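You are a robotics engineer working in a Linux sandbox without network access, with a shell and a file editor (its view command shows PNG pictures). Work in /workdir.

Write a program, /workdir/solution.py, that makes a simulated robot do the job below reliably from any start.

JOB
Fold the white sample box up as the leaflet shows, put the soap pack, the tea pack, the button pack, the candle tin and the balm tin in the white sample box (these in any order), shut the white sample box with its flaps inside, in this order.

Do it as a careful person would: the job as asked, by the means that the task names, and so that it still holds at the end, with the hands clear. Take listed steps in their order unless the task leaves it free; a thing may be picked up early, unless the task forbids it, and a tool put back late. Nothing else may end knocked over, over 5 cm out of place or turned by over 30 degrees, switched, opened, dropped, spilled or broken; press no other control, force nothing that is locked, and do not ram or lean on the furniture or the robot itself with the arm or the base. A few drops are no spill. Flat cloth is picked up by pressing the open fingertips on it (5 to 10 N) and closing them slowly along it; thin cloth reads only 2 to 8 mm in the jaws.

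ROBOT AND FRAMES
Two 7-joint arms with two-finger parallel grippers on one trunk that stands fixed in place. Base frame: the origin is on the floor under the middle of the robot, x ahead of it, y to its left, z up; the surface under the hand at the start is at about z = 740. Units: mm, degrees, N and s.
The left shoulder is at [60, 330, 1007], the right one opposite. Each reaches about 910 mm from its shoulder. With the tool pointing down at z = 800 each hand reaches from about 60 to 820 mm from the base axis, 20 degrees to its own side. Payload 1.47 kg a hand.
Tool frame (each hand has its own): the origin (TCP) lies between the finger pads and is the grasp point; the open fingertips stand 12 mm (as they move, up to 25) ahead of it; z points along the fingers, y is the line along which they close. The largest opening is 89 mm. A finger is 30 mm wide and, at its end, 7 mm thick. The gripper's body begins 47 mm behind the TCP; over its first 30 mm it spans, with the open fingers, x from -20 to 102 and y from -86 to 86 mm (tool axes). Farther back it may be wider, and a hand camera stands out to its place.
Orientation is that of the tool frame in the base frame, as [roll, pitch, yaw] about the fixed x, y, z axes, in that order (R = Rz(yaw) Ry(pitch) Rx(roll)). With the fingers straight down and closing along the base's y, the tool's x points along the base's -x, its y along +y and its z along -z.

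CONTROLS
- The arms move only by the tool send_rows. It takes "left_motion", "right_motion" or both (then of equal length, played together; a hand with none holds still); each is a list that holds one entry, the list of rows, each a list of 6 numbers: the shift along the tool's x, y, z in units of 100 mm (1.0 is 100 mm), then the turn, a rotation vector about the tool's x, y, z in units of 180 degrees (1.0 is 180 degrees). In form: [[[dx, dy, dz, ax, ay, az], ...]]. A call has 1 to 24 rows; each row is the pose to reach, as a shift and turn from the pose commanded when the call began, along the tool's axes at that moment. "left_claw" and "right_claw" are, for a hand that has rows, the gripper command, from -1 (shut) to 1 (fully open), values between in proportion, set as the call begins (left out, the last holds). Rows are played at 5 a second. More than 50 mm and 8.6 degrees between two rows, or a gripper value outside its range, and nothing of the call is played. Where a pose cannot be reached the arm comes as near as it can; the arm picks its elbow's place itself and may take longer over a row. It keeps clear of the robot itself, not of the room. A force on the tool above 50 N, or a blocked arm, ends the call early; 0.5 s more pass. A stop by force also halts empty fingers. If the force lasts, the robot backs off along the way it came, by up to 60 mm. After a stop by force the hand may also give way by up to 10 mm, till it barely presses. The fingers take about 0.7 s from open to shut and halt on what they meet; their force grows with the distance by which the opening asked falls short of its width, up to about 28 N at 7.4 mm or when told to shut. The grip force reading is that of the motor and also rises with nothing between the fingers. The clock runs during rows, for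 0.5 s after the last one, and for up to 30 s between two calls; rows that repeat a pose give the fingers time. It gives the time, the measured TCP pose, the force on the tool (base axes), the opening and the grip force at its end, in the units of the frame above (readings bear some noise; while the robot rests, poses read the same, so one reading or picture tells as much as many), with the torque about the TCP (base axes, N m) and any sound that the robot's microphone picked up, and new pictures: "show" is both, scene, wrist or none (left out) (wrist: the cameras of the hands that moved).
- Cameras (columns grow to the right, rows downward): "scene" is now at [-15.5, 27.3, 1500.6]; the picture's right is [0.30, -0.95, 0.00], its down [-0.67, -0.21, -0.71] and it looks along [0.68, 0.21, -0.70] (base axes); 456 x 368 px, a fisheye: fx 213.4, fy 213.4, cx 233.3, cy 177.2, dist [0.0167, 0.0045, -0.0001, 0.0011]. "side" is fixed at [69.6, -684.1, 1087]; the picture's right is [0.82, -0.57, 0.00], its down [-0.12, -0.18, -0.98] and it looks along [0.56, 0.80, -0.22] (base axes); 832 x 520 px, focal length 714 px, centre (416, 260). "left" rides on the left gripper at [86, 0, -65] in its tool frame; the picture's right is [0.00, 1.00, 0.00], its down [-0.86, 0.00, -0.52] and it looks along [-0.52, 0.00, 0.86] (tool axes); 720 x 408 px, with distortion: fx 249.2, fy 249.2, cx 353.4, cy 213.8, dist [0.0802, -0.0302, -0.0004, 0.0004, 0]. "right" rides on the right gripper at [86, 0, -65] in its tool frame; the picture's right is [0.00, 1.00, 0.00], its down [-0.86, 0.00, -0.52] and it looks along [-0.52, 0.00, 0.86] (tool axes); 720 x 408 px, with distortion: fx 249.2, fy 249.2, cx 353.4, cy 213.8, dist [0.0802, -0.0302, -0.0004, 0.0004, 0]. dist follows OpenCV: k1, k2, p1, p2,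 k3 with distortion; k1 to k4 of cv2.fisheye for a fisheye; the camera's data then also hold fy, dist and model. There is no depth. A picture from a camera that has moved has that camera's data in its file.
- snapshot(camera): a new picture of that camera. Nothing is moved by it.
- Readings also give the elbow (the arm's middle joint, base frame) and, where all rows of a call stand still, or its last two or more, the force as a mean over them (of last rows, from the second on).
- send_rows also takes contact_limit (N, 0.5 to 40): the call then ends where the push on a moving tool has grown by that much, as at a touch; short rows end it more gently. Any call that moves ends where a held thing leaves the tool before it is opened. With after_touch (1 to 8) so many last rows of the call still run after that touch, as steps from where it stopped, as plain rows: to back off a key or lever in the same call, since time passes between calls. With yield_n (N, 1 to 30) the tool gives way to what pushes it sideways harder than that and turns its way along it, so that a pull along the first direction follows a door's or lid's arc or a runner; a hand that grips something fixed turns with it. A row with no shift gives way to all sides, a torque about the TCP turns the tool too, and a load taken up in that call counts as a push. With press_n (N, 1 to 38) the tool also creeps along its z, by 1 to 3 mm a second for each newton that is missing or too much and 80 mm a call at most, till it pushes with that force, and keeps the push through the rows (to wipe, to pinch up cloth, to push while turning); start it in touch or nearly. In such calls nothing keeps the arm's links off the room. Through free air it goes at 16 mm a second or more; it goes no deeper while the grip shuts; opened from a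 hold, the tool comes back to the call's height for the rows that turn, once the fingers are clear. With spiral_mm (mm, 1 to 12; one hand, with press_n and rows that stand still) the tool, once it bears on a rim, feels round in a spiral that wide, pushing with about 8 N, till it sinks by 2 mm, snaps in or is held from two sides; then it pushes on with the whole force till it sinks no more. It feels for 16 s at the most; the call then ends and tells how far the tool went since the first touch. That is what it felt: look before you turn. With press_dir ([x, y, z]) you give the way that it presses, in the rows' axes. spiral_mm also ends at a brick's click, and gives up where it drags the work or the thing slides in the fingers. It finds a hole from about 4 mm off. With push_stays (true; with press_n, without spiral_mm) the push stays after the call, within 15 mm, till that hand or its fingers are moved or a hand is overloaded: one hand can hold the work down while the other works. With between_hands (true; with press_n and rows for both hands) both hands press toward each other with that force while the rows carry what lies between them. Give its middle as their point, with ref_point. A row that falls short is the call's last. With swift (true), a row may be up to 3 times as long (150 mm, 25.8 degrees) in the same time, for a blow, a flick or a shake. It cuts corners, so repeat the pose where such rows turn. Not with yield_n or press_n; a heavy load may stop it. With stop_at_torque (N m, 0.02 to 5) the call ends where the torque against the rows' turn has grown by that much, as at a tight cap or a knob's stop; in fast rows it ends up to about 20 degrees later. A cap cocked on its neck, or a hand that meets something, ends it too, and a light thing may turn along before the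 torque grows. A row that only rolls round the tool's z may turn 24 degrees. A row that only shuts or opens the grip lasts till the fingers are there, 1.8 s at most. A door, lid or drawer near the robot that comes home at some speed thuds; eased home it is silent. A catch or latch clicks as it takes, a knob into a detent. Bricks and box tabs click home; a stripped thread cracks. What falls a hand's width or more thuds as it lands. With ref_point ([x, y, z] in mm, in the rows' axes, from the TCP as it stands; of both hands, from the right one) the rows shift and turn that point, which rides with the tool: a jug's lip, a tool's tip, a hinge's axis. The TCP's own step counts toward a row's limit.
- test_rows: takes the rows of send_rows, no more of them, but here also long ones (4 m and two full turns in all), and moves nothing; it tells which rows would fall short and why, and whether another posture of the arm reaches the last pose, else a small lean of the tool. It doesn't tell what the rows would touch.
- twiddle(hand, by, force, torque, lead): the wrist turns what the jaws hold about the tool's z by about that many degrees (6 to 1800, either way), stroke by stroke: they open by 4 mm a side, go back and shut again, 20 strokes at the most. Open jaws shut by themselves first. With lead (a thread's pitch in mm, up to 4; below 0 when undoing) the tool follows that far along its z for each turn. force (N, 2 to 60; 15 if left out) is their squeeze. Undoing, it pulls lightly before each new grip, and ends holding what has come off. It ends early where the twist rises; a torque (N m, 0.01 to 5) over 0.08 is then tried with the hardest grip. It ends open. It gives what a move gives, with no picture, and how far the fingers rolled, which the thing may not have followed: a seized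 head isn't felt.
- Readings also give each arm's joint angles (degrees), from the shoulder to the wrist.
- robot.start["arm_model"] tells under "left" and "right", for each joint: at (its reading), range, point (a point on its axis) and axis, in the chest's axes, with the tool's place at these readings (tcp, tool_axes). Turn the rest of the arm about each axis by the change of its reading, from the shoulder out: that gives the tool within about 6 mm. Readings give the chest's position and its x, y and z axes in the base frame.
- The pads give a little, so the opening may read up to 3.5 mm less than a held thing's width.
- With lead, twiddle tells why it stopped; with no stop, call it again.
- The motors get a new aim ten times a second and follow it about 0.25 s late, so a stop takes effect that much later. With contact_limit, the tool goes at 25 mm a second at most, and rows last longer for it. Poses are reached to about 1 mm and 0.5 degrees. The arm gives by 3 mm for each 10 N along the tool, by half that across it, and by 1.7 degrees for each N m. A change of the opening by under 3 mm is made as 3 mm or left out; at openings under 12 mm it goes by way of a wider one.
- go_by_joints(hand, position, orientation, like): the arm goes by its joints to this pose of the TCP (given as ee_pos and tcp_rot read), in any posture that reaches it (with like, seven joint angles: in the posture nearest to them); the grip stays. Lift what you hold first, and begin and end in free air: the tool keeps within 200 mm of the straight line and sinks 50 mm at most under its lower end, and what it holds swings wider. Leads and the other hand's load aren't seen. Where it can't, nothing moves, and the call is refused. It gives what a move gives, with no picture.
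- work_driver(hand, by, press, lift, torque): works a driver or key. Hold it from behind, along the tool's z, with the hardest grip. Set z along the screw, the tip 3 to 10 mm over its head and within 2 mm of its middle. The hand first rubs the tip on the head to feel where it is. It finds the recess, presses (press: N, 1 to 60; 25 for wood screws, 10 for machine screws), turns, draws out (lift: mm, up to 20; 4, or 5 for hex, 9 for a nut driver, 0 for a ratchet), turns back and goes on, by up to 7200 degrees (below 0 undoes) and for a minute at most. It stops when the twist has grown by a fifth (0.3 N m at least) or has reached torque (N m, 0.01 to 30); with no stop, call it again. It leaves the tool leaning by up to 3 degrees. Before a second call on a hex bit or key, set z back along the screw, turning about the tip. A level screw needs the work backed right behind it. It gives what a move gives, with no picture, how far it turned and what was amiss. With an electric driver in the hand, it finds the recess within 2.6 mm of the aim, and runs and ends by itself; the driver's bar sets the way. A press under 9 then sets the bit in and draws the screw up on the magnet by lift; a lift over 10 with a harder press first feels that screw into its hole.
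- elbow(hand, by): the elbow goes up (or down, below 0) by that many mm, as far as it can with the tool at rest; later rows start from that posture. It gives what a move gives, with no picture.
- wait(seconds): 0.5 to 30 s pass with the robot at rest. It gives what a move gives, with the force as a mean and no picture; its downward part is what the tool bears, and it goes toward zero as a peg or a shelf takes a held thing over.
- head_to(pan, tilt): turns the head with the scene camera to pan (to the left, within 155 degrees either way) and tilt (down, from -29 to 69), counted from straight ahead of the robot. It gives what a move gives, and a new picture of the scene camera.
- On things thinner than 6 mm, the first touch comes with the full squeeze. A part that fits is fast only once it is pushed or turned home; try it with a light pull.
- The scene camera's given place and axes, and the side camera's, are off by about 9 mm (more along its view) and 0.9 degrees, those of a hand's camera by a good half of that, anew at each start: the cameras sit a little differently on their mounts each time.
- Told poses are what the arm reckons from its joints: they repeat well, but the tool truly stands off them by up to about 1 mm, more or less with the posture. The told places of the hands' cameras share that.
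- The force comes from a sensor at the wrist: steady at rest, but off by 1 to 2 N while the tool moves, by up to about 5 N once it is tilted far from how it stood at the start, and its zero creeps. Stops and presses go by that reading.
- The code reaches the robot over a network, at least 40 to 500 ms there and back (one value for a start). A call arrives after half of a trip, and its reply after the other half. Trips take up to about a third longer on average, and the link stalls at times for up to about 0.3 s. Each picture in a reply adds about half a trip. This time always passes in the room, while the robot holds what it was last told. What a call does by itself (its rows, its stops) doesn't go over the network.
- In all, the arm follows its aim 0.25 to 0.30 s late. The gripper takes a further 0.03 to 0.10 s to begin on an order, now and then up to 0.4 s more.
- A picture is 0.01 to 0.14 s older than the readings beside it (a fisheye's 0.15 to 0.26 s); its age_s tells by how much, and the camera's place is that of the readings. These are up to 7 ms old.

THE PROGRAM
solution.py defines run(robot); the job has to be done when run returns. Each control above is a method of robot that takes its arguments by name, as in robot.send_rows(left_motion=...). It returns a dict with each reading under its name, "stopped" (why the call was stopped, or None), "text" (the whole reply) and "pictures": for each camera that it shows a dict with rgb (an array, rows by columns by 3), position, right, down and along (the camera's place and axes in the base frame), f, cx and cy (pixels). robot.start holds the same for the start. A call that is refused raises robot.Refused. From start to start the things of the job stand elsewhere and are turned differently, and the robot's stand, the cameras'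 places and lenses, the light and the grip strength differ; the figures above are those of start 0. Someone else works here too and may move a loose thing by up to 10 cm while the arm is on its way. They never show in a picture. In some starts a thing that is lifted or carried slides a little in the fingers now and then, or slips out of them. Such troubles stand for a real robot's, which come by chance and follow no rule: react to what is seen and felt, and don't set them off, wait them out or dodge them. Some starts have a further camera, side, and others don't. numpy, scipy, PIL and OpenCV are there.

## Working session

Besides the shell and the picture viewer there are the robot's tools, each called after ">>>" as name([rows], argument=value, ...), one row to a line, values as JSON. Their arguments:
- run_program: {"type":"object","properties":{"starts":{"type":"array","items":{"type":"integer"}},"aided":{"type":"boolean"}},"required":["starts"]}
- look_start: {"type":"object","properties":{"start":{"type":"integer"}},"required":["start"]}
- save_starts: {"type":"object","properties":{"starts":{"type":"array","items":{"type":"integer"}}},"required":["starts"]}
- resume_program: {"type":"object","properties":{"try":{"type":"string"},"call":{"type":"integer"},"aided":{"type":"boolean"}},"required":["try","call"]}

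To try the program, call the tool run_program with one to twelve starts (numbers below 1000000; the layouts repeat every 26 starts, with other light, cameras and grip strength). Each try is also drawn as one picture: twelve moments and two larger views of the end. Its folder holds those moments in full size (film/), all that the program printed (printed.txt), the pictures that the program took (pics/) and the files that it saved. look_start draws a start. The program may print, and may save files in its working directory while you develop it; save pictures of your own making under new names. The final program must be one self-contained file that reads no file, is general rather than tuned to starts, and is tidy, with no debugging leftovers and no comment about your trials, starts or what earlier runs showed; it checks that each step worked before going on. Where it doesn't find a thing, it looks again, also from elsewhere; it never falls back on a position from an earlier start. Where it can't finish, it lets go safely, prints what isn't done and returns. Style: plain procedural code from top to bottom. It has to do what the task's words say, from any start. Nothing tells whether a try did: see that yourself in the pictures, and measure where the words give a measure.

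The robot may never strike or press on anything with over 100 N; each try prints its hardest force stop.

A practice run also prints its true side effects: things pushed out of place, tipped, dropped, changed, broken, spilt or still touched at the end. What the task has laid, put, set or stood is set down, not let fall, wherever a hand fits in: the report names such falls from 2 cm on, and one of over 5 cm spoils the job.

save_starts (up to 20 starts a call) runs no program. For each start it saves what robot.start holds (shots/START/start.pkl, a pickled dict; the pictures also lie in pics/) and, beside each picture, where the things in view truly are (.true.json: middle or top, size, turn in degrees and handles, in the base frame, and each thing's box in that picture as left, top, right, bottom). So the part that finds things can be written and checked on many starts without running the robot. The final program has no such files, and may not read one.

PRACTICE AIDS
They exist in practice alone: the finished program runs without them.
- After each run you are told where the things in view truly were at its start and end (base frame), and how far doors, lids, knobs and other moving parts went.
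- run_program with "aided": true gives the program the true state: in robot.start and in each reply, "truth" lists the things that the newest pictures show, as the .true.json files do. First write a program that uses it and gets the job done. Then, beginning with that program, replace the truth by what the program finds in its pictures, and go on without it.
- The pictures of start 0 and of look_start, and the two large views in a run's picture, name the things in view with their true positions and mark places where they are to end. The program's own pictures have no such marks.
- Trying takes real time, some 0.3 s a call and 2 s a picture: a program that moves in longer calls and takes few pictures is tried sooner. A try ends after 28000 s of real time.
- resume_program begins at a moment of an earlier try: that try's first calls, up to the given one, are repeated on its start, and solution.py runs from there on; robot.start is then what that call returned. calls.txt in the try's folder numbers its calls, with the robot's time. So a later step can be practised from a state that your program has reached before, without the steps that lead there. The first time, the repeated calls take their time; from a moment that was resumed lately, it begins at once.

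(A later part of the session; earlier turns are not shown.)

```bash
cd /workdir; cat src/b_see.py
```

```text
# ---------------------------------------------------------------- pictures

def project(pic, points, correction=None):
    """Pixels of base-frame points. The correction is the camera's true shift and turn in its own axes."""
    correction = S['mount'][pic['camera']] if correction is None else correction
    axes = np.array([pic['right'], pic['down'], pic['along']], float).T
    seen = (np.asarray(points, float) - pic['position']) @ axes - correction[:3]
    seen = seen @ Rotation.from_rotvec(np.radians(correction[3:])).as_matrix()
    x, y, z = seen[..., 0], seen[..., 1], seen[..., 2]
    k = list(pic.get('dist', [])) + [0.0] * 5
    if pic.get('model') == 'fisheye':
        radius = np.hypot(x, y) + 1e-9
        t = np.arctan2(radius, z)
        t = t * (1 + k[0] * t ** 2 + k[1] * t ** 4 + k[2] * t ** 6 + k[3] * t ** 8)
        u, v = x / radius * t, y / radius * t
    else:
        u, v = x / np.maximum(z, 1), y / np.maximum(z, 1)
        r2 = np.minimum(u * u + v * v, 3)
        gain = 1 + k[0] * r2 + k[1] * r2 ** 2 + k[4] * r2 ** 3
        u, v = (u * gain + 2 * k[2] * u * v + k[3] * (r2 + 2 * u * u),
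                v * gain + 2 * k[3] * u * v + k[2] * (r2 + 2 * v * v))
    pixels = np.stack([pic['cx'] + pic['f'] * u, pic['cy'] + pic.get('fy', pic['f']) * v], -1)
    return np.clip(pixels, -5000, 5000)


def sample(image, pixels):
    """The image's values at an array of pixels; zero outside it."""
    grid = np.asarray(pixels, np.float32)
    rows = grid if grid.ndim == 3 else grid[None]
    values = cv2.remap(image, rows[..., 0].copy(), rows[..., 1].copy(), cv2.INTER_LINEAR)
    return values if grid.ndim == 3 else values[0]


def sorted_colours(pic, camera):
    """The picture with maps of its tint, of the green table and of white card added."""
    rgb = cv2.GaussianBlur(np.asarray(pic['rgb'], np.float32), (0, 0), 0.9) + 2
    logs = np.log(rgb)
    tint, light = logs[..., [0, 2]] - logs[..., 1:2], logs[..., 1]
    green = (tint[..., 0] < -0.18) & (np.abs(tint[..., 1] + 0.08) < 0.13) & (light > 3)
    table_tint = np.median(tint[green], axis=0) if green.mean() > 0.02 else np.array([-0.31, -0.08])
    light = light - (np.median(light[green]) if green.mean() > 0.02 else 4.2)
    tint = tint - table_tint
    table = (np.linalg.norm(tint, axis=-1) < 0.13) & (light > -0.9)
    card = (np.linalg.norm(tint - CARD_TINT, axis=-1) < 0.13) & (light > -0.6)
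    whiteness = rgb[..., 0] - np.exp(table_tint[0]) * rgb[..., 1]
    return dict(pic, camera=camera, position=np.array(pic['position'], float), tint=tint, light=light,
                table=table.astype(np.float32), card=card.astype(np.float32),
                whiteness=whiteness.astype(np.float32))


def table_grid(step):
    xs, ys = np.arange(100, 1000, step), np.arange(-750, 800, step)
    return np.stack(np.meshgrid(xs, ys, [S['table']], indexing='ij'), -1)[:, :, 0]


def box_mask(pic, where, folds):
    frames = panel_frames(folds)
    mask = np.zeros(pic['table'].shape, np.uint8)
    for name in PANELS:
        corners = np.vstack([panel_corners(name, frames, height) for height in (0, CARD)])
        pixels = project(pic, placed(corners, where))
        cv2.fillConvexPoly(mask, cv2.convexHull(np.round(pixels * 8).astype(np.int32)), 1, shift=3)
    return mask.astype(np.float32)


def box_edges(pic, where, folds, names, reach):
    """Where the picture shows the named panels' outline against the table, within reach pixels.

    Gives the outline's points in the box frame, the pixels found for them, the outline's normals in the
    picture, and the number of points whose edge is not hidden by something else.
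    """
    frames = panel_frames(folds)
    eye = about(UP, -where[2]) @ (pic['position'] - placed([0, 0, 0], where))
    points, alongs, middles = [], [], []
    for name in names:
        corners, face = panel_corners(name, frames), frames[name][0] @ UP
        middle = corners.mean(axis=0)
        for a, b in zip(corners, np.roll(corners, 1, axis=0)):
            length = np.linalg.norm(b - a)
            along = (b - a) / length
            outward = np.cross(along, face) * np.sign(np.cross(along, face) @ (a - middle))
            for s in np.arange(4, length - 3, 4):
                point = a + along * s
                points.append(point - face * CARD / 2 * np.sign((eye - point) @ face * ((eye - point) @ outward)))
                alongs.append(along)
                middles.append(middle)
    points = np.array(points)
    pixels, ahead, inside = (project(pic, placed(p, where)) for p in (points, points + alongs, middles))
    normals = (ahead - pixels)[:, ::-1] * [1, -1]
    normals /= np.linalg.norm(normals, axis=1, keepdims=True) + 1e-9
    normals *= np.sign(np.sum(normals * (pixels - inside), axis=1, keepdims=True))
    mask = box_mask(pic, where, folds)
    height, width = mask.shape
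    free = np.all([sample(mask, pixels + normals * d) < 0.3 for d in (2.5, 5)], axis=0)
    free &= np.all((pixels > 6) & (pixels < [width - 7, height - 7]), axis=1)
    if not free.any():
        return np.zeros((0, 3)), np.zeros((0, 2)), np.zeros((0, 2)), 0
    points, pixels, normals = points[free], pixels[free], normals[free]
    steps = np.arange(-reach - 3, reach + 3.1, 0.5)
    lines = pixels[:, None] + normals[:, None] * steps[None, :, None]
    white, table, card = (sample(pic[key], lines) for key in ('whiteness', 'table', 'card'))
    drop = white[:, 4:-8] - white[:, 8:-4]
    drop = np.maximum(drop, 0) * (card[:, :-12] > 0.5) * (table[:, 12:] > 0.5)
    peak = np.argmax(drop, axis=1)[:, None]
    weights = np.maximum(drop - 0.5 * drop.max(axis=1, keepdims=True), 0)
    weights *= np.abs(np.arange(drop.shape[1]) - peak) <= 4
    found = weights.sum(axis=1) > 0
    offsets = (weights @ steps[6:-6])[found] / weights.sum(axis=1)[found]
    in_view = np.mean(table + card, axis=1) > 0.7
    return points[found], pixels[found] + normals[found] * offsets[:, None], normals[found], int(np.sum(in_view | found))


def fit_box(pics, where, folds, names, cameras=(), reaches=(14, 6, 3)):
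    """Refine the box's place, and the mounts of the named cameras. Also gives the share of edges that fit."""
    where = np.array(where, float)
    for reach in reaches:
        edges = [box_edges(pic, where, folds, names, reach) for pic in pics]
        if sum(len(edge[0]) for edge in edges) < 25:
            return where, 0.0

        def misses(values):
            mounts = dict(S['mount'], **{c: values[3 + 6 * i:9 + 6 * i] for i, c in enumerate(cameras)})
            off = [np.sum((project(pic, placed(points, values), mounts[pic['camera']]) - pixels) * normals, axis=1)
                   for pic, (points, pixels, normals, _) in zip(pics, edges)]
            priors = [mounts[c] / [4, 4, 4, 0.5, 0.5, 0.5] * 0.5 for c in cameras]
            return np.concatenate(off + priors + [(values[:3] - where) * 0.02])

        guess = np.concatenate([where] + [S['mount'][c] for c in cameras])
        fit = least_squares(misses, guess, loss='cauchy', f_scale=reach / 4, max_nfev=25)
        where = fit.x[:3]
        for i, camera in enumerate(cameras):
            S['mount'][camera] = fit.x[3 + 6 * i:9 + 6 * i]
    count = sum(len(edge[0]) for edge in edges)
    return where, float(np.sum(np.abs(fit.fun[:count]) < 2) / sum(edge[3] for edge in edges))


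def search_box(pics, folds):
    """The box's rough place, from its footprint among the white patches on the table."""
    step = 6
    grid = table_grid(step) + UP * CARD
    card, table = (np.max([sample(pic[key], project(pic, grid)) for pic in pics], axis=0) for key in ('card', 'table'))
    card = np.where(table > 0.5, 0, card)
    card, table = (np.pad(image, 40).astype(np.float32) for image in (card, table))
    frames = panel_frames(folds)
    best = (-np.inf, None)
    for yaw in range(-180, 180, 4):
        shape = np.zeros((121, 121), np.uint8)
        for name in PANELS:
            corners = panel_corners(name, frames) @ about(UP, yaw).T
            cv2.fillConvexPoly(shape, np.round(corners[:, 1::-1] / step + 60).astype(np.int32), 1)
        ring = (cv2.dilate(shape, np.ones((9, 9), np.uint8)) - shape).astype(np.float32)
        score = (cv2.matchTemplate(card - 3 * table, shape.astype(np.float32), cv2.TM_CCORR)
                 + cv2.matchTemplate(2 * table - card, ring, cv2.TM_CCORR))
        i, j = np.unravel_index(np.argmax(score), score.shape)
        if score[i, j] > best[0]:
            best = (score[i, j], (grid[0, 0, 0] + (i + 20) * step, grid[0, 0, 1] + (j + 20) * step, yaw))
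    return np.array(best[1], float)


def seen_fold(pics, name, angles):
    """The one of these angles of a panel that best explains the pictures; the first where they tell nothing."""
    scores = [sum(np.sum(box_mask(pic, S['box'], {**S['folds'], name: angle}) * (pic['card'] - pic['table']))
                  for pic in pics) for angle in angles]
    return angles[int(np.argmax(scores))]


def thing_corners(name):
    length, width, height = THINGS[name]['size']
    if length == width:
        ring = np.array([toward(a)[:2] for a in range(0, 360, 15)]) * width / 2
    else:
        ring = np.array([(-1, -1), (1, -1), (1, 1), (-1, 1)]) * [length / 2, width / 2]
    return np.array([(x, y, z) for z in (0, height) for x, y in ring])


def thing_patches(pic, name, grid):
    """The outlines, in cells of the grid, of the patches that have the thing's colour; the largest first."""
    pixels = project(pic, grid)
    tint, lit = sample(pic['tint'], pixels), sample(pic['light'], pixels) > -1.3
    own = np.array(THINGS[name]['tint'])
    depth = tint @ own / (own @ own)
    astray = np.linalg.norm(tint - depth[..., None] * own, axis=-1)
    mask = lit & (depth > 0.52) & (astray < 0.1 + 0.2 * depth * np.linalg.norm(own))
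    mask = cv2.morphologyEx(mask.astype(np.uint8), cv2.MORPH_OPEN, np.ones((2, 2), np.uint8))
    patches = []
    for outline in cv2.findContours(mask, cv2.RETR_EXTERNAL, cv2.CHAIN_APPROX_NONE)[0]:
        if len(outline) > 15:
            inside = cv2.drawContours(np.zeros_like(mask), [outline], 0, 1, -1) & mask
            if 0.7 < np.percentile(depth[inside > 0], 75) < (1.25 if name == 'soap pack' else 2):
                patches.append(outline)
    return sorted(patches, key=cv2.contourArea, reverse=True)


def fit_thing(pic, name, near, lift=0.0):
    """The place of a thing near a point, lift above the table, and the share of its outline that fits."""
    length, width, height = THINGS[name]['size']
    top = S['table'] + lift + height
    cells = np.arange(-80, 80, 0.8)
    grid = np.stack(np.meshgrid(near[0] + cells, near[1] + cells, [top], indexing='ij'), -1)[:, :, 0]
    patches = thing_patches(pic, name, grid)
    if not patches or cv2.contourArea(cv2.convexHull(patches[0])) * 0.64 < 0.3 * length * width:
        return None, 0.0
    rim = grid[patches[0][:, 0, 1], patches[0][:, 0, 0]]
    middle = (rim.max(axis=0) + rim.min(axis=0)) / 2
    slack = max(2.5, 2 * np.linalg.norm(middle - pic['position']) / pic['f'])
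    beyond = rim + 2 * slack * (rim - middle) / np.linalg.norm(rim - middle, axis=1, keepdims=True)
    rim = rim[sample(pic['table'] + pic['card'], project(pic, beyond)) > 0.5][::3, :2]
    if len(rim) < 12:
        return None, 0.0

    def outline(where):
        rays = placed(thing_corners(name) + UP * lift, where) - pic['position']
        flat = (pic['position'] + rays * ((top - pic['position'][2]) / rays[:, 2:]))[:, :2]
        return flat[cv2.convexHull(np.float32(flat), returnPoints=False)[:, 0]]

    def misses(where):
        corners = outline(where)
        normals = (np.roll(corners, -1, axis=0) - corners)[:, ::-1] * [1, -1]
        normals /= np.linalg.norm(normals, axis=1, keepdims=True)
        return np.max(rim @ normals.T - np.sum(corners * normals, axis=1), axis=1)

    fits = [least_squares(misses, [middle[0], middle[1], yaw], loss='cauchy', f_scale=1.5, max_nfev=25)
            for yaw in ([0] if length == width else range(0, 180, 30))]
    fit = min(fits, key=lambda f: f.cost)
    whole = cv2.arcLength(np.float32(outline(fit.x)), True) / 2.65
    return fit.x, min(1.0, np.sum(np.abs(fit.fun) < slack) / whole)


def find_thing(pics, name):
    """The place of a thing that lies on the table or in the box, from the picture that shows it best; or None."""
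    length, width, height = THINGS[name]['size']
    grid = table_grid(3) + UP * height
    best = (0.0, None)
    for pic in pics:
        patches = [p for p in thing_patches(pic, name, grid)
                   if 0.25 < cv2.contourArea(cv2.convexHull(p)) * 9 / (length * width) < 3]
        for patch in patches[:3]:
            near = grid[patch[:, 0, 1], patch[:, 0, 0]].mean(axis=0)
            where, share = fit_thing(pic, name, near)
            score = share / np.linalg.norm(near - pic['position'])
            if share > 0.4 and score > best[0]:
                best = (score, where)
    return best[1]
```

```bash
cd /workdir; cat src/c_move.py src/d_things.py
```

```text
# ---------------------------------------------------------------- the arms

def act(control, **arguments):
    S['last'] = getattr(S['robot'], control)(**arguments)
    S['clicks'] += sum(line.count('click') for line in S['last']['text'].splitlines() if line.startswith('heard'))
    return S['last']


def look(*cameras):
    return [sorted_colours(S['robot'].snapshot(camera=camera)['pictures'][camera], camera) for camera in cameras]


def tool(point, heading, lean=0, tip=TIP, lean_to=None, frame=None):
    """The pose that puts a point of the fingertips on a point of the box frame (or another frame).

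    The hand's camera stands toward heading, and the hand leans that way, or toward lean_to.
    """
    frame = S['box'] if frame is None else frame
    tilt = about(toward(90 + (heading if lean_to is None else lean_to)), lean)
    turn = about(UP, frame[2]) @ tilt @ about(UP, heading) @ np.diag([1.0, -1.0, -1.0])
    return placed(point, frame) - turn @ tip, turn


def open_tip(opening):
    """The point between the fingertips, which draw back as the jaws open."""
    return 0, 0, np.interp(opening, [0, 21.6, 44.8, 67, 88.8], [24.6, 25.3, 23.7, 19.5, 12.6])


def shifted(pose, shift):
    return pose[0] + about(UP, S['box'][2]) @ np.array(shift, float), pose[1]


def reading(hand):
    last = S['last']
    return np.array(last[hand + '_ee_pos']), Rotation.from_euler('xyz', last[hand + '_tcp_rot'], True).as_matrix()


def fingertip(hand, tip=TIP):
    """Where a point of the fingertips is, in the box frame."""
    position, turn = reading(hand)
    return about(UP, -S['box'][2]) @ (position + turn @ tip - placed([0, 0, 0], S['box']))


def force(hand):
    return about(UP, -S['box'][2]) @ np.array(S['last'][hand + '_force'])


def opening(hand):
    return S['last'][hand + '_gripper_width']


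def arm_chain(hand, joints):
    """The tool's pose, and the joints' points and axes, at these joint angles."""
    model = S['robot'].start['arm_model'][hand]
    turn, shift = np.array(S['last']['chest axes'], float).T, np.array(S['last']['chest position'], float)
    points, axes = [], []
    for point, axis, change in zip(np.array(model['point']), model['axis'], np.subtract(joints, model['at'])):
        points.append(turn @ point + shift)
        axes.append(turn @ axis)
        joint = about(axis, change)
        turn, shift = turn @ joint, shift + turn @ (point - joint @ point)
    return (turn @ model['tcp'] + shift, turn @ np.transpose(model['tool_axes'])), np.array(points), np.array(axes)


def shoulder(hand):
    return arm_chain(hand, S['last'][hand + '_joint angles'])[1][0]


def apart(a, b):
    return np.linalg.norm(a[0] - b[0]), np.degrees(Rotation.from_matrix(a[1].T @ b[1]).magnitude())


def posture(hand, pose):
    """Joint angles for a pose, with the elbow high and the joints off their limits; None if out of reach."""
    low, high = np.array(S['robot'].start['arm_model'][hand]['range']).T
    middle, half = (low + high) / 2, (high - low) / 2
    best = (-np.inf, None)
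    for roll in (-120, 0, 120):
        joints = np.array([20 if hand == L else -20, 10, 0, 90, 0, 75, roll], float)
        for step in range(60):
            now, points, axes = arm_chain(hand, joints)
            miss = np.r_[(pose[0] - now[0]) / 300, Rotation.from_matrix(pose[1] @ now[1].T).as_rotvec()]
            jacobian = np.vstack([np.cross(axes, now[0] - points).T / 300, axes.T])
            inverse = jacobian.T @ np.linalg.inv(jacobian @ jacobian.T + 1e-4 * np.eye(6))
            wish = -3 * ((joints - middle) / half) ** 7
            wish[:3] += np.cross(axes[:3], points[3] - points[:3])[:, 2] / 300
            change = inverse @ miss + (np.eye(7) - inverse @ jacobian) @ wish * (0.15 if step < 50 else 0)
            change *= min(1, 0.35 / (np.abs(change).max() + 1e-9))
            joints = np.clip(joints + np.degrees(change), low + 1, high - 1)
        score = min(np.min(half - np.abs(joints - middle)), 35) + points[3, 2] / 20
        if max(apart(now, pose)) < 1 and score > best[0]:
            best = (score, joints)
    return best[1]


def give(hand):
    """How far the tool yields, in mm for each newton on it: mostly at the shoulder, elbow and wrist."""
    pose, points, axes = arm_chain(hand, S['last'][hand + '_joint angles'])
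    jacobian = np.cross(axes, pose[0] - points).T
    return jacobian @ np.diag([1.7, 1.03, 0, 1.08, 0.27, 1.28, 0]) @ jacobian.T * 1e-6 + np.eye(3) / 4


def aim(hand):
    """The pose that the hand is commanded to."""
    position, turn = reading(hand)
    load = np.array(S['last'][hand + '_force'])
    if np.linalg.norm(load) < 3:
        return position, turn
    return position - give(hand) @ load, S['turn'][hand] if hand in S['turn'] else turn


def between(a, b, share):
    turn = Rotation.from_matrix(a[1].T @ b[1]).as_rotvec()
    return a[0] + (b[0] - a[0]) * share, a[1] @ Rotation.from_rotvec(turn * share).as_matrix()


def move_hands(paths, step=40, jaws=None, **options):
    """Take the hands through their lists of poses together. Gives why they were stopped, or None."""
    rows = {hand: [aim(hand)] for hand in paths}
    for poses in zip(*paths.values()):
        gaps = [apart(rows[hand][-1], pose) for hand, pose in zip(paths, poses)]
        count = max(1, *(int(np.ceil(max(length / step, angle / 7.5))) for length, angle in gaps))
        for hand, pose in zip(paths, poses):
            rows[hand] += [between(rows[hand][-1], pose, (i + 1) / count) for i in range(count)]
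    total = len(next(iter(rows.values()))) - 1
    chunk = int(np.ceil(total / np.ceil(total / 22)))
    for first in range(0, total, chunk):
        for hand in paths:
            position, turn = rows[hand][first]
            options[hand + '_motion'] = [[
                [*map(float, turn.T @ (p - position) / 100), *map(float, Rotation.from_matrix(turn.T @ r).as_rotvec() / np.pi)]
                for p, r in rows[hand][first + 1:first + 1 + chunk]]]
            S['turn'][hand] = rows[hand][min(first + chunk, total)][1]
            if jaws is not None:
                options[hand + '_claw'] = float(np.clip(jaws / 44.4 - 1, -1, 1))
        stopped = act('send_rows', **options)['stopped']
        if stopped:
            for hand in paths:
                del S['turn'][hand]
            trace_stop(stopped)  #T
            return stopped
    for hand in paths:
        length, angle = apart(aim(hand), rows[hand][-1])
        trace_miss(hand, length, angle, options)  #T
        if 'press_n' not in options and (length > 8 or angle > 5):
            raise Trouble(f'the {hand} hand cannot get where it has to')
    return None


def move(hand, *poses, **options):
    return move_hands({hand: poses}, **options)


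def set_jaws(hand, width):
    for _ in range(2):
        if not move(hand, *[aim(hand)] * 3, jaws=width):
            return


def rise(hand, height, **options):
    move(hand, shifted(aim(hand), UP * max(0, height - fingertip(hand)[2])), **options)


def travel(hand, pose):
    """Go through free air to a pose, and take a good posture on the way."""
    joints = posture(hand, pose)
    if joints is None:
        raise Trouble(f'the {hand} hand cannot reach that far')
    rise(hand, 140)
    angles = Rotation.from_matrix(pose[1]).as_euler('xyz', degrees=True)
    S['turn'].pop(hand, None)
    try:
        act('go_by_joints', hand=hand, position=pose[0].tolist(), orientation=angles.tolist(), like=joints.tolist())
    except S['robot'].Refused:
        print('refused', hand)  #T
        move(hand, pose)


def press(hand, poses, newtons, direction, **options):
    """Go through poses while pressing along a direction of the box frame."""
    along = aim(hand)[1].T @ about(UP, S['box'][2]) @ np.array(direction, float)
    return move(hand, *poses, press_n=float(newtons), press_dir=along.tolist(), **options)


def lean_on(hand, newtons, direction, rows=5, **options):
    press(hand, [aim(hand)] * rows, newtons, direction, **options)


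def pin(hand, newtons):
    """Press straight down on what lies just under the fingertips, and keep pressing."""
    lean_on(hand, 3, -UP, 4, push_stays=True)
    straight = about(UP, -S['box'][2]) @ give(hand) @ -UP
    straight /= np.linalg.norm(straight)
    lean_on(hand, newtons * -straight[2], straight, 6, push_stays=True)


# ---------------------------------------------------------------- looking round

def stand_by(hand):
    """Raise a hand to its own side of the table, from where its camera sees all of it."""
    side = 1 if hand == L else -1
    travel(hand, tool((520, 50 + 350 * side, 260), 90 * side, frame=BASE))


def feel_table():
    """Touch a bare spot of the table to learn its height."""
    grid = table_grid(6)
    bare = np.max([sample(pic['table'], project(pic, grid)) for pic in look(R, 'scene')], axis=0) > 0.5
    room = np.minimum(cv2.distanceTransform(bare.astype(np.uint8), cv2.DIST_L2, 3) * 6, 90)
    score = room * 10 - np.linalg.norm(grid[..., :2] - [480, -330], axis=-1)
    spot = grid[np.unravel_index(np.argmax(score), score.shape)]
    move(R, tool((spot[0], spot[1], 25), -90, frame=BASE), jaws=0)
    if not move(R, tool((spot[0], spot[1], -25), -90, frame=BASE), contact_limit=2):
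        raise Trouble('the table is not where it should be')
    lean_on(R, 3, -UP)
    S['table'] += fingertip(R)[2]
    stand_by(R)


def survey_table(pics):
    """Find the table's near edge, its right edge, and how far ahead it is clear."""
    grid = table_grid(6)
    xs, ys = grid[:, 0, 0], grid[0, :, 1]
    bare = np.max([sample(pic['table'], project(pic, grid)) for pic in pics], axis=0) > 0.5
    S['near'] = xs[np.argmax(bare[:, np.abs(ys) < 420].mean(axis=1) > 0.35)]
    S['right'] = ys[np.argmax(bare[(xs > 350) & (xs < 700)].mean(axis=0) > 0.5)]
    seen = np.max([sample(np.maximum(pic['table'], box_mask(pic, S['box'], {})), project(pic, grid)) for pic in pics], 0)
    taken = cv2.morphologyEx((seen < 0.5).astype(np.uint8), cv2.MORPH_OPEN, np.ones((15, 15), np.uint8))
    ahead = (xs > 550) & taken[:, (ys > -150) & (ys < 400)].any(axis=1)
    S['far'] = xs[np.argmax(ahead)] if ahead.any() else xs[-1]


def measure_box(*cameras):
    """Measure the box's place by its flat and firm panels; look for it from above if it is not there."""
    frames = panel_frames(S['folds'])
    names = [name for name in PANELS if frames[name][0][2, 2] > 0.999 or name in S['firm']]
    pics = look(*cameras)
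    where, share = fit_box(pics, S['box'], S['folds'], names)
    if share < 0.6:
        trace('lost', where, share)  #T
        where, share = fit_box(pics, search_box(pics, S['folds']), S['folds'], names, reaches=(14, 10, 6, 3))
    if share < 0.6:
        stand_by(R)
        stand_by(L)
        pics = look(L, R)
        rough = search_box(pics + look('scene'), S['folds'])
        where, share = fit_box(pics, rough, S['folds'], names, reaches=(14, 10, 6, 3))
    trace_box(where, share)  #T
    if share < 0.35:
        raise Trouble('the box is not to be seen')
    S['box'] = np.array([where[0], where[1], wrapped(where[2])])
    return pics


def locate(name):
    """Look for a thing from the side, then with the other cameras, then from over the table."""
    stand_by(R)
    where = find_thing(look(R), name)
    if where is None:
        where = find_thing(look(L, 'scene'), name)
    for x, y, heading in ((640, -150, -90), (420, -420, 0), (560, -20, -45), (420, -200, -90)):
        if where is None:
            travel(R, tool((x, y, 300), heading, frame=BASE))
            where = find_thing(look(R, 'scene'), name)
    if where is None:
        raise Trouble(f'the {name} is not to be seen')
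    S['things'][name] = where


# ---------------------------------------------------------------- handling the things

def grasp_pose(where, heading, lean, width, lift=0.0):
    """The pose in which the jaws hold a thing of this width that stands lift above the table at where."""
    point = np.array([where[0], where[1], 5 + lift]) - toward(heading) * (15 - lean / 5)
    return tool(point, heading, -lean, tip=np.add(open_tip(width), (-15, 0, 0)), frame=BASE)


def choose_grasp(name, lengthwise):
    """The hand, heading, lean and width that take a thing with most room for the fingers."""
    where = S['things'][name]
    length, width, _ = THINGS[name]['size']
    others = [placed(thing_corners(other), at)[:, :2] for other, at in S['things'].items() if other != name]
    choices = []
    for hand in (R, L) if lengthwise else (R,):
        away = where[:2] - shoulder(hand)[:2]
        bearing = np.degrees(np.arctan2(away[1], away[0]))
        for turn in range(0, 360, 15 if length == width else 90 if lengthwise else 180):
            heading, across = where[2] + turn, length if turn % 180 else width
            off = abs(wrapped(heading - bearing))
            fingers = [where[:2] + (toward(heading) * a + toward(heading + 90) * b * (across / 2 + 22))[:2]
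                       for a in (-15, 0, 15) for b in (-1, 1)]
            room = min(-cv2.pointPolygonTest(cv2.convexHull(np.float32(other)), tuple(finger), True)
                       for finger in fingers for other in others)
            for lean in (0, 15, 30, 40, 50):
                gain = 275 * np.sin(np.radians(lean)) * np.cos(np.radians(off)) - 45 * (1 - np.cos(np.radians(lean))) * 3
                if off <= (125 if lean == 0 else 60) and np.linalg.norm(away) < 712 + gain + lean / 2:
                    score = 6 * min(room, 10) - lean - off / 10 - (across - width) - 60 * (hand == L)
                    choices.append((score, hand, heading, lean, across))
    for score, hand, heading, lean, across in sorted(choices, reverse=True)[:12]:
        if posture(hand, grasp_pose(where[:2] + toward(heading)[:2] * 6, heading, lean, across)) is not None:
            return score, hand, heading, lean, across
    raise Trouble(f'the {name} lies out of reach')


def pick_up(name, lengthwise=False):
    """Take a thing and lift it a little. Gives the hand, heading, lean and width of the grasp; None if it missed."""
    _, hand, heading, lean, width = choose_grasp(name, lengthwise)
    was = S['things'][name]
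    position, turn = grasp_pose(was, heading, lean, width)
    travel(hand, (position - turn[:, 2] * 80 + UP * 60, turn))
    move(hand, (position - turn[:, 2] * 70, turn), jaws=width + 20)
    where, share = fit_thing(look(hand)[0], name, was)
    trace_thing(name, where, share, hand, heading, lean, width)  #T
    if share < 0.4:
        return None
    S['things'][name] = where
    turned = wrapped(where[2] - was[2], 180) if THINGS[name]['size'][0] > THINGS[name]['size'][1] else 0
    if np.linalg.norm(where[:2] - was[:2]) > 25 or abs(turned) > 25:
        return pick_up(name, lengthwise)
    heading += turned
    position, turn = grasp_pose(where, heading, lean, width)
    move(hand, (position - turn[:, 2] * 50, turn), (position - turn[:, 2] * 22, turn))
    if not move(hand, (position, turn), contact_limit=4):
        set_jaws(hand, 0)
        trace('held', opening(hand))  #T
        if abs(opening(hand) - width + 1) < 4 and not move(hand, grasp_pose(where, heading, lean, width, 30)):
            return hand, heading, lean, width
        set_jaws(hand, width + 20)
    rise(hand, 80)
    return None


def still_held(hand, width):
    return abs(opening(hand) - width + 1) < 6


def set_down(hand, pose, width):
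    """Lower what is held from just over a pose till it stands, and let go. Gives how far above the pose it stood."""
    move(hand, shifted(pose, -8 * UP), contact_limit=2)
    height = reading(hand)[0][2] - pose[0][2]
    set_jaws(hand, width + 7)
    return height


def free_spot(hand, name):
    """A place for a thing, clear of the others, off the ground that folding needs and near the right arm."""
    xs, ys = ((400, 500, 600, 690), (-300, -400)) if hand == R else ((560, 640), (-110, -30, 50))
    others = [at[:2] for other, at in S['things'].items() if other != name]
    spots = [np.array([x + dx, max(y, S['right'] + 55)]) for x in xs for y in ys for dx in (0, -30)]
    outline = cv2.convexHull(np.float32(placed([(x, y, 0) for p in PANELS.values() for x, y in p[3]], S['box'])[:, :2]))

    def merit(spot):
        room = min(np.linalg.norm(spot - other) for other in others)
        return 10 * min(room, 60 - cv2.pointPolygonTest(outline, tuple(map(float, spot)), True), 98) + spot[0] / 10

    return max(spots, key=merit)


def in_the_way(name):
    where = S['things'][name]
    return where[1] > -270 or not 300 < np.linalg.norm(where[:2] - shoulder(R)[:2]) < 690


def clear_the_ground():
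    """Set the five things aside, where the right hand can take them from straight above."""
    for _ in range(16):
        names = [name for name in THINGS if in_the_way(name)]
        if not names:
            return
        name = max(names, key=lambda n: choose_grasp(n, True)[0])
        grasp = pick_up(name, lengthwise=True)
        if grasp:
            hand, heading, lean, width = grasp
            was, spot = S['things'][name], free_spot(hand, name)
            bearings = [np.degrees(np.arctan2(*(p[:2] - shoulder(hand)[:2])[::-1])) for p in (was, spot)]
            heading += bearings[1] - bearings[0]
            move(hand, grasp_pose(spot, heading, lean, width, 30), grasp_pose(spot, heading, lean, width, 10), step=30)
            if still_held(hand, width):
                height = set_down(hand, grasp_pose(spot, heading, lean, width), width)
                trace('parked', name, spot, height)  #T
                S['things'][name] = np.array([spot[0], spot[1], was[2] + bearings[1] - bearings[0]])
                rise(hand, 80)
                if hand == L:
                    stand_by(L)
                continue
        stand_by(L)
        locate(name)
    raise Trouble('the things could not be set aside')
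```

```bash
cd /workdir; cat src/e_fold.py
```

```text
# ---------------------------------------------------------------- bringing the blank to the work place

BALANCE = np.array([0.0, 60.0, 0.0])


def drag_blank(shift):
    """Slide the blank by a shift in the base frame, with a fingertip on its middle."""
    middle = placed(BALANCE, S['box'])[:2]
    length = np.linalg.norm(shift)
    move(L, tool((*middle, 40), -90, frame=BASE), tool((*middle, 9), -90, frame=BASE), jaws=0)
    lean_on(L, 12, -UP)
    position, turn = aim(L)
    stroke = np.r_[shift, 0] * (min(length, 170) * 1.1 + 6) / length
    press(L, [(position + stroke, turn)], 12, -UP, step=9)
    S['box'] = S['box'] + stroke / 1.15


def push_round(angle, goal):
    """Turn the blank by pushing one of its ends sideways. Tells whether either end could be got at."""
    way = np.sign(angle)
    plans = []
    for x, y in ((-83 * way, -160), (128 * way, 218), (72 * way, 296)):
        pivot = placed((0, BALANCE[1] - 140 ** 2 / (y - BALANCE[1]), 0), S['box'])
        out = np.sign(x) * toward(S['box'][2])
        start = placed((x, y, 0), S['box']) + out * (15 * abs(out[1]) + 5.5 * abs(out[0]) + 8)
        sweep = angle + way * np.degrees(8 / np.linalg.norm(start - pivot))
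        path = np.array([pivot + about(UP, a) @ (start - pivot) for a in np.linspace(0, sweep, 9)])
        reach = np.linalg.norm(path[:, :2] - shoulder(L)[:2], axis=1)
        middle = pivot + about(UP, angle) @ (placed(BALANCE, S['box']) - pivot)
        if S['near'] + 25 < path[:, 0].min() and path[:, 0].max() < S['far'] - 70 and 290 < reach.min() and reach.max() < 705:
            plans.append((np.linalg.norm(middle[:2] - goal), path, middle))
    if not plans:
        return False
    _, path, middle = min(plans, key=lambda plan: plan[0])
    move(L, tool((*path[0, :2], 40), -90, frame=BASE), tool((*path[0, :2], 6), -90, frame=BASE), jaws=0)
    lean_on(L, 2.5, -UP)
    position, turn = aim(L)
    press(L, [(position + point - path[0], turn) for point in path[1:]], 2.5, -UP, step=15)
    yaw = S['box'][2] + angle
    S['box'] = np.r_[(middle - about(UP, yaw) @ BALANCE)[:2], yaw]
    return True


def bring_blank():
    """Bring the blank in front of the robot, its lid to the left, where both hands reach it."""
    stand_by(R)
    for _ in range(16):
        middle, yaw = placed(BALANCE, S['box'])[:2], S['box'][2]
        goal = np.array([S['work'], 125.0])
        if abs(yaw) > 40:
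            goal[0] = np.clip(S['far'] - 320, S['near'] + 140, S['work'])
        miss = goal - middle
        if abs(yaw) < 7 and np.linalg.norm(miss) < 20:
            return
        crowded = middle[0] > S['far'] - 285 and miss[0] < -20 or miss[0] > 60
        if abs(yaw) < 7 or crowded or np.linalg.norm(miss) > 160 or not push_round(np.clip(-yaw, -50, 50), goal):
            drag_blank(miss)
        rise(L, 60)
        middle = placed(BALANCE, S['box'])
        move(L, tool((middle[0] + 20, middle[1] - 70, 220), -90, frame=BASE))
        measure_box(L)
    raise Trouble('the blank could not be brought within reach of both hands')


def calibrate():
    """Look at the flat blank from three sides with each hand, to learn how the cameras sit on them."""
    for _ in range(3):
        pics = []
        for hand, headings in ((L, (-120, -30, 60)), (R, (130, 45, -45))):
            travel(hand, tool((0, 40, 140), headings[0]))
            for heading, height in zip(headings, (110, 220, 110)):
                move(hand, tool(np.array([0, 40, height]) + 40 * toward(heading), heading), jaws=0)
                pics += look(hand)
            stand_by(hand)
        where, share = fit_box(pics, S['box'], {}, list(PANELS), cameras=(L, R), reaches=(25, 14, 6, 3, 3))
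        trace_box(where, share)  #T
        trace('mounts', S['mount'][L], S['mount'][R])  #T
        if share > 0.85:
            S['box'] = where
            return
        S['mount'].update({L: np.zeros(6), R: np.zeros(6)})
        measure_box(L, R)
        bring_blank()
    raise Trouble('the blank could not be measured')


# ---------------------------------------------------------------- folding

def on_panel(name, radius, angle, lean=0):
    """The pose in which the fingertips' edge bears on the back of a panel folded up by angle."""
    _, hinge, out, _ = PANELS[name]
    cos, sin = np.cos(np.radians(angle)), np.sin(np.radians(angle))
    point = np.array([*hinge, CARD / 2]) + toward(out) * (radius * cos + CARD / 2 * sin) + UP * (radius * sin - CARD / 2 * cos)
    return tool(point, out, lean, TOE)


def beside(name, distance, height):
    """The pose in which the fingertips' edge stands that far out from a panel's hinge."""
    _, hinge, out, _ = PANELS[name]
    return tool(np.array([*hinge, height]) + toward(out) * distance, out, tip=TOE)


def catch_edge(hand, name, length, newtons):
    """Set the fingertips on the table and against the edge of a flat panel."""
    move(hand, beside(name, length + 4, 4), step=20)
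    lean_on(hand, 3, -UP)
    lean_on(hand, newtons, -toward(PANELS[name][2]), 6)


def crease(name, worker, holder, hold_at, hold_lean, length, overfold, rest):
    """Raise a short panel by its edge while the other hand pins the card, and fold it past upright so that it stays."""
    out = PANELS[name][2]
    inward = -toward(out)

    def holding(height):
        return tool((*hold_at, height), out + 180, hold_lean, HEEL if hold_lean else TIP)

    for attempt in range(3):
        move_hands({holder: [holding(85), holding(7)], worker: [beside(name, length + 30, 85), beside(name, length + 30, 30)]},
                   step=30, jaws=0)
        pin(holder, 32)
        catch_edge(worker, name, length, 14 + 2 * attempt)
        start = aim(worker)
        press(worker, [shifted(start, inward * length * (1 - np.cos(a)) + UP * (2 + length * np.sin(a)))
                       for a in np.radians(np.arange(4, 53, 4))], 14 + 2 * attempt, inward)
        trace_hands('lifted', worker, holder)  #T
        move(worker, *[on_panel(name, length - 11, a) for a in np.linspace(75, overfold, 12)])
        trace_hands('over', worker, holder)  #T
        act('wait', seconds=9)
        move(worker, *[on_panel(name, length - 11, a) for a in np.linspace(overfold - 10, 60, 10)])
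        move_hands({holder: [holding(95)], worker: [beside(name, 70, 95)]}, step=30)
        S['folds'][name] = rest
        pics = measure_box(worker, holder)
        if seen_fold(pics, name, [rest, 50, 25, 0]) == rest:
            return
        S['folds'][name] = 0
    raise Trouble(f'the panel {name} would not fold up')


def fold_sides():
    travel(L, tool((-120, 0, 140), 180))
    travel(R, tool((120, 0, 140), 0))
    measure_box(L, R)
    for sx, worker, holder in ((1, R, L), (-1, L, R)):
        crease(('side', sx), worker, holder, (-58 * sx, 0), 0, 53.3, 153, 87)
        S['folds']['ear', sx, 1] = S['folds']['ear', sx, -1] = -12


def fold_ear(sx, sy):
    """Sweep an ear inward, well past square, while the other hand pins the box's floor."""
    worker, holder = (L, R) if sy > 0 else (R, L)

    def sweeping(angle, height=15):
        cos, sin = np.cos(np.radians(angle)), np.sin(np.radians(angle))
        return tool((sx * (88.5 - 40 * sin + 15.5 * cos), sy * (73.2 + 40 * cos + 15.5 * sin), height), 90 * sy)

    def holding(height):
        return tool((-50 * sx, -35 * sy, height), -90 * sy)

    for _ in range(3):
        move_hands({holder: [holding(90), holding(7)], worker: [sweeping(-50, 90), sweeping(-50, 62)]}, step=30)
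        pin(holder, 20)
        if not move(worker, sweeping(-50), contact_limit=4):
            move(worker, *[sweeping(a) for a in np.linspace(-35, 152, 18)])
            trace_hands('ear', worker, holder)  #T
            act('wait', seconds=6)
            move(worker, *[sweeping(a) for a in np.linspace(140, 65, 7)])
        rise(worker, 65)
        move_hands({holder: [holding(95)], worker: [tool((110 * sx, 100 * sy, 95), 90 * sy)]}, step=30)
        S['folds']['ear', sx, sy] = 90
        pics = measure_box(worker, holder)
        if seen_fold(pics, ('ear', sx, sy), [90, 30, 0, -20]) == 90:
            return
    raise Trouble('an ear would not fold in')


def fold_ears():
    move(R, tool((120, -100, 130), -45), tool((60, -200, 130), -90))
    travel(L, tool((-100, 150, 140), 90))
    for sx, sy in ((-1, 1), (1, 1), (1, -1), (-1, -1)):
        fold_ear(sx, sy)


def square_sides():
    """Nudge both sides upright, so that the ears lie low enough for the front wall to roll over them."""
    def both(x, height):
        return {L: tool((-x, 0, height), 90), R: tool((x, 0, height), -90)}

    for way, step in (([both(130, 95), both(130, 35)], 40), ([both(97, 35)] * 4, 6), ([both(112, 35), both(130, 95)], 30)):
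        move_hands({hand: [poses[hand] for poses in way] for hand in (L, R)}, step=step)
        trace_hands('square', L, R)  #T
    move_hands({L: [tool((0, 110, 95), 90)], R: [tool((0, -200, 95), -90)]})
    measure_box(L, R)


def raise_front():
    """Scoop the front wall up and bend its top over the ears. Tells whether the fingers got under it."""
    catch_edge(R, 'front', 112, 8)
    heights = [1.5, 3, 4.5, 6.5, 9, 11.5, 14, 16, 18, 19, 20, 21, 22, 22, 22, 22, 22]
    leans = [0] * 6 + [3, 7, 11, 15, 20, 24] + [28] * 5
    inward = [0] * 10 + [0.5, 1, 2, 3, 4, 5, 6]
    offset = aim(R)[0] - beside('front', 112, 0)[0]
    poses = [tool((0, -76.5 - np.sqrt(112 ** 2 - max(z - 2, 0) ** 2) + u, z), -90, lean, TOE)
             for z, lean, u in zip(heights, leans, inward)]
    press(R, [(position + offset, turn) for position, turn in poses], 8, toward(90))
    trace_hands('scoop', R, L)  #T
    if fingertip(R, TOE)[1] > -160:
        return False
    move(R, *[on_panel('front', 94, a, 28) for a in range(20, 91, 10)], step=8)
    trace_hands('up', R, L, snap=R)  #T
    move(R, *[tool((0, -76.5 + 44 * np.sin(a) - 1.3 * np.cos(a), 54.5 + 44 * np.cos(a) + 1.3 * np.sin(a)), -90,
                   28 - 15 * a, TOE) for a in np.radians([30, 60, 80, 88])], step=6)
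    trace_hands('bent', R, L, snap=R)  #T
    act('wait', seconds=6)
    move(R, tool((0, -50, 85), -90, tip=TOE), tool((0, -90, 95), -90, tip=TOE), tool((0, -140, 85), -90, tip=TOE), step=15)
    return True


def roll_front():
    """With the jaws open, push the inner wall over and down with one finger, then draw it to the front wall."""
    def straddling(y, height, width):
        return tool((0, y - width / 2 - 2, height), 0, tip=open_tip(width))

    move(R, straddling(-150, 80, 44), jaws=44)
    for y, height in ((-110, 77), (-72, 77), (-48, 66), (-40, 55), (-39, 42), (-39, 28)):
        move(R, straddling(y, height, 44), step=6)
        trace_hands('roll', R, L, snap=R if height in (55, 28) else None)  #T
        if np.linalg.norm(force(R)) > 25:
            return
    for width, height in ((30, 22), (18, 20)):
        move(R, *[straddling(width - 77, height, width)] * 3, jaws=width)
        trace_hands('draw', R, L, snap=R)  #T


def on_front_wall(height):
    return tool((0, -73.2, height), 0)


def fold_front():
    for attempt in range(3):
        move_hands({L: [tool((0, 45, z), 90, 20, HEEL) for z in (90, 7)], R: [beside('front', 125, z) for z in (90, 30)]},
                   step=30, jaws=0)
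        pin(L, 28)
        if raise_front():
            break
        move_hands({L: [tool((0, 110, 110), 90)], R: [tool((0, -220, 110), -90)]})
        measure_box(L, R)
    else:
        raise Trouble('the front wall would not lift')
    S['clicks'] = 0
    roll_front()
    move(L, tool((0, 45, 70), 90, 20, HEEL), tool((0, 200, 120), 90), step=25)
    for attempt in range(3):
        move(R, on_front_wall(10), jaws=20, step=5)
        set_jaws(R, 0)
        trace_hands('pinched %.1f' % opening(R), R, snap=R)  #T
        set_jaws(R, 22)
        rise(R, 75)
        move(R, on_front_wall(66), jaws=0)
        move(R, on_front_wall(50), contact_limit=2)
        trace_hands('top', R)  #T
        pin(R, 30)
        trace_hands('pressed %d' % S['clicks'], R, snap=R)  #T
        rise(R, 90)
        if S['clicks'] >= 2:
            break
        move(R, on_front_wall(70), jaws=35)
    else:
        raise Trouble('the inner wall would not lock')
    S['folds'].update({'front': 90, 'rim': 84, 'inner': 96, ('side', -1): 89, ('side', 1): 89})
    S['firm'] = ['front', ('side', -1), ('side', 1)]
    move(R, tool((60, -150, 120), -20))
    measure_box(R, L)


def shift_tray(where):
    """Slide the tray by its front wall."""
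    for _ in range(3):
        move(R, on_front_wall(90), on_front_wall(62), jaws=35)
        if not move(R, on_front_wall(15), contact_limit=4):
            set_jaws(R, 0)
            S['box'] = np.array(where, float)
            move(R, on_front_wall(15), step=20)
            set_jaws(R, 25)
        rise(R, 90)
        move_hands({R: [tool((80, -60, 120), 0)], L: [tool((0, 260, 130), 90)]}, jaws=0)
        measure_box(R, L)
        if np.all(np.abs(S['box'] - where) < [10, 10, 3]):
            return
    raise Trouble('the tray could not be moved')


def fold_lid_flaps():
    travel(L, tool((-140, 215, 140), 180))
    crease(('wing', -1), L, R, (55, 215), 12, 46, 142, 84)
    crease(('wing', 1), R, L, (-55, 215), 12, 46, 142, 84)
    move(R, tool((80, 100, 130), -45), tool((0, -50, 130), -90))
    travel(L, tool((0, 330, 140), 90))
    crease('flap', L, R, (0, 145), 12, 46.3, 143, 84)


def push_back_wall(angles):
    move(L, *[on_panel('back', 175, a, 35) for a in angles], step=15)


def raise_back():
    """Lift the lid by its flap, then push it and the back wall upright from behind."""
    hinge = np.array([0, 76.5, CARD / 2])

    def on_flap(angle, out=0):
        point = np.array([0, 275.5, 26]) + out * toward(90) * 0.1 + out * UP
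        return tool(hinge + about((1, 0, 0), angle) @ (point - hinge), 0, 6 - angle, lean_to=90)

    for _ in range(3):
        move(R, tool((0, -35, 90), -90, 10, HEEL), tool((0, -35, 7), -90, 10, HEEL), step=30)
        pin(R, 10)
        move(L, on_flap(0, 70), on_flap(0, 28), jaws=40)
        move(L, on_flap(0), contact_limit=4)
        set_jaws(L, 0)
        move(L, *[on_flap(a) for a in np.linspace(5, 58, 12)])
        trace_hands('lifted %.1f' % opening(L), L, R)  #T
        act('wait', seconds=4)
        move(L, *[on_flap(a) for a in (50, 42, 34, 26)])
        set_jaws(L, 40)
        move(L, on_flap(26, 55), tool((0, 290, 180), 45), tool((0, 310, 150), 90, 35, TOE), jaws=40)
        S['folds']['back'] = seen_fold(look(L, R), 'back', [16, 25, 8, 0])
        trace('back', S['folds']['back'])  #T
        if S['folds']['back'] > 8:
            break
    else:
        raise Trouble('the lid would not lift')
    move(L, tool((0, 295, 25), 90, 35, TOE), tool((0, 255, 25), 90, 35, TOE), jaws=0)
    push_back_wall(np.linspace(10, 94, 15))
    trace_hands('upright', L, R)  #T
    act('wait', seconds=8)
    push_back_wall(np.linspace(85, 30, 8))
    move_hands({L: [tool((0, 320, 130), 90, 20, TOE)], R: [tool((0, -35, 100), -90)]})
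    move_hands({L: [tool((0, 340, 200), 90)], R: [tool((60, -120, 130), -60)]})
    S['folds']['back'] = 42
    pics = measure_box(R, L)
    S['folds']['back'] = seen_fold(pics, 'back', [42, 36, 48, 54, 30, 20, 10])
    trace('back', S['folds']['back'])  #T
    if S['folds']['back'] < 30:
        raise Trouble('the back wall would not stand up')
```

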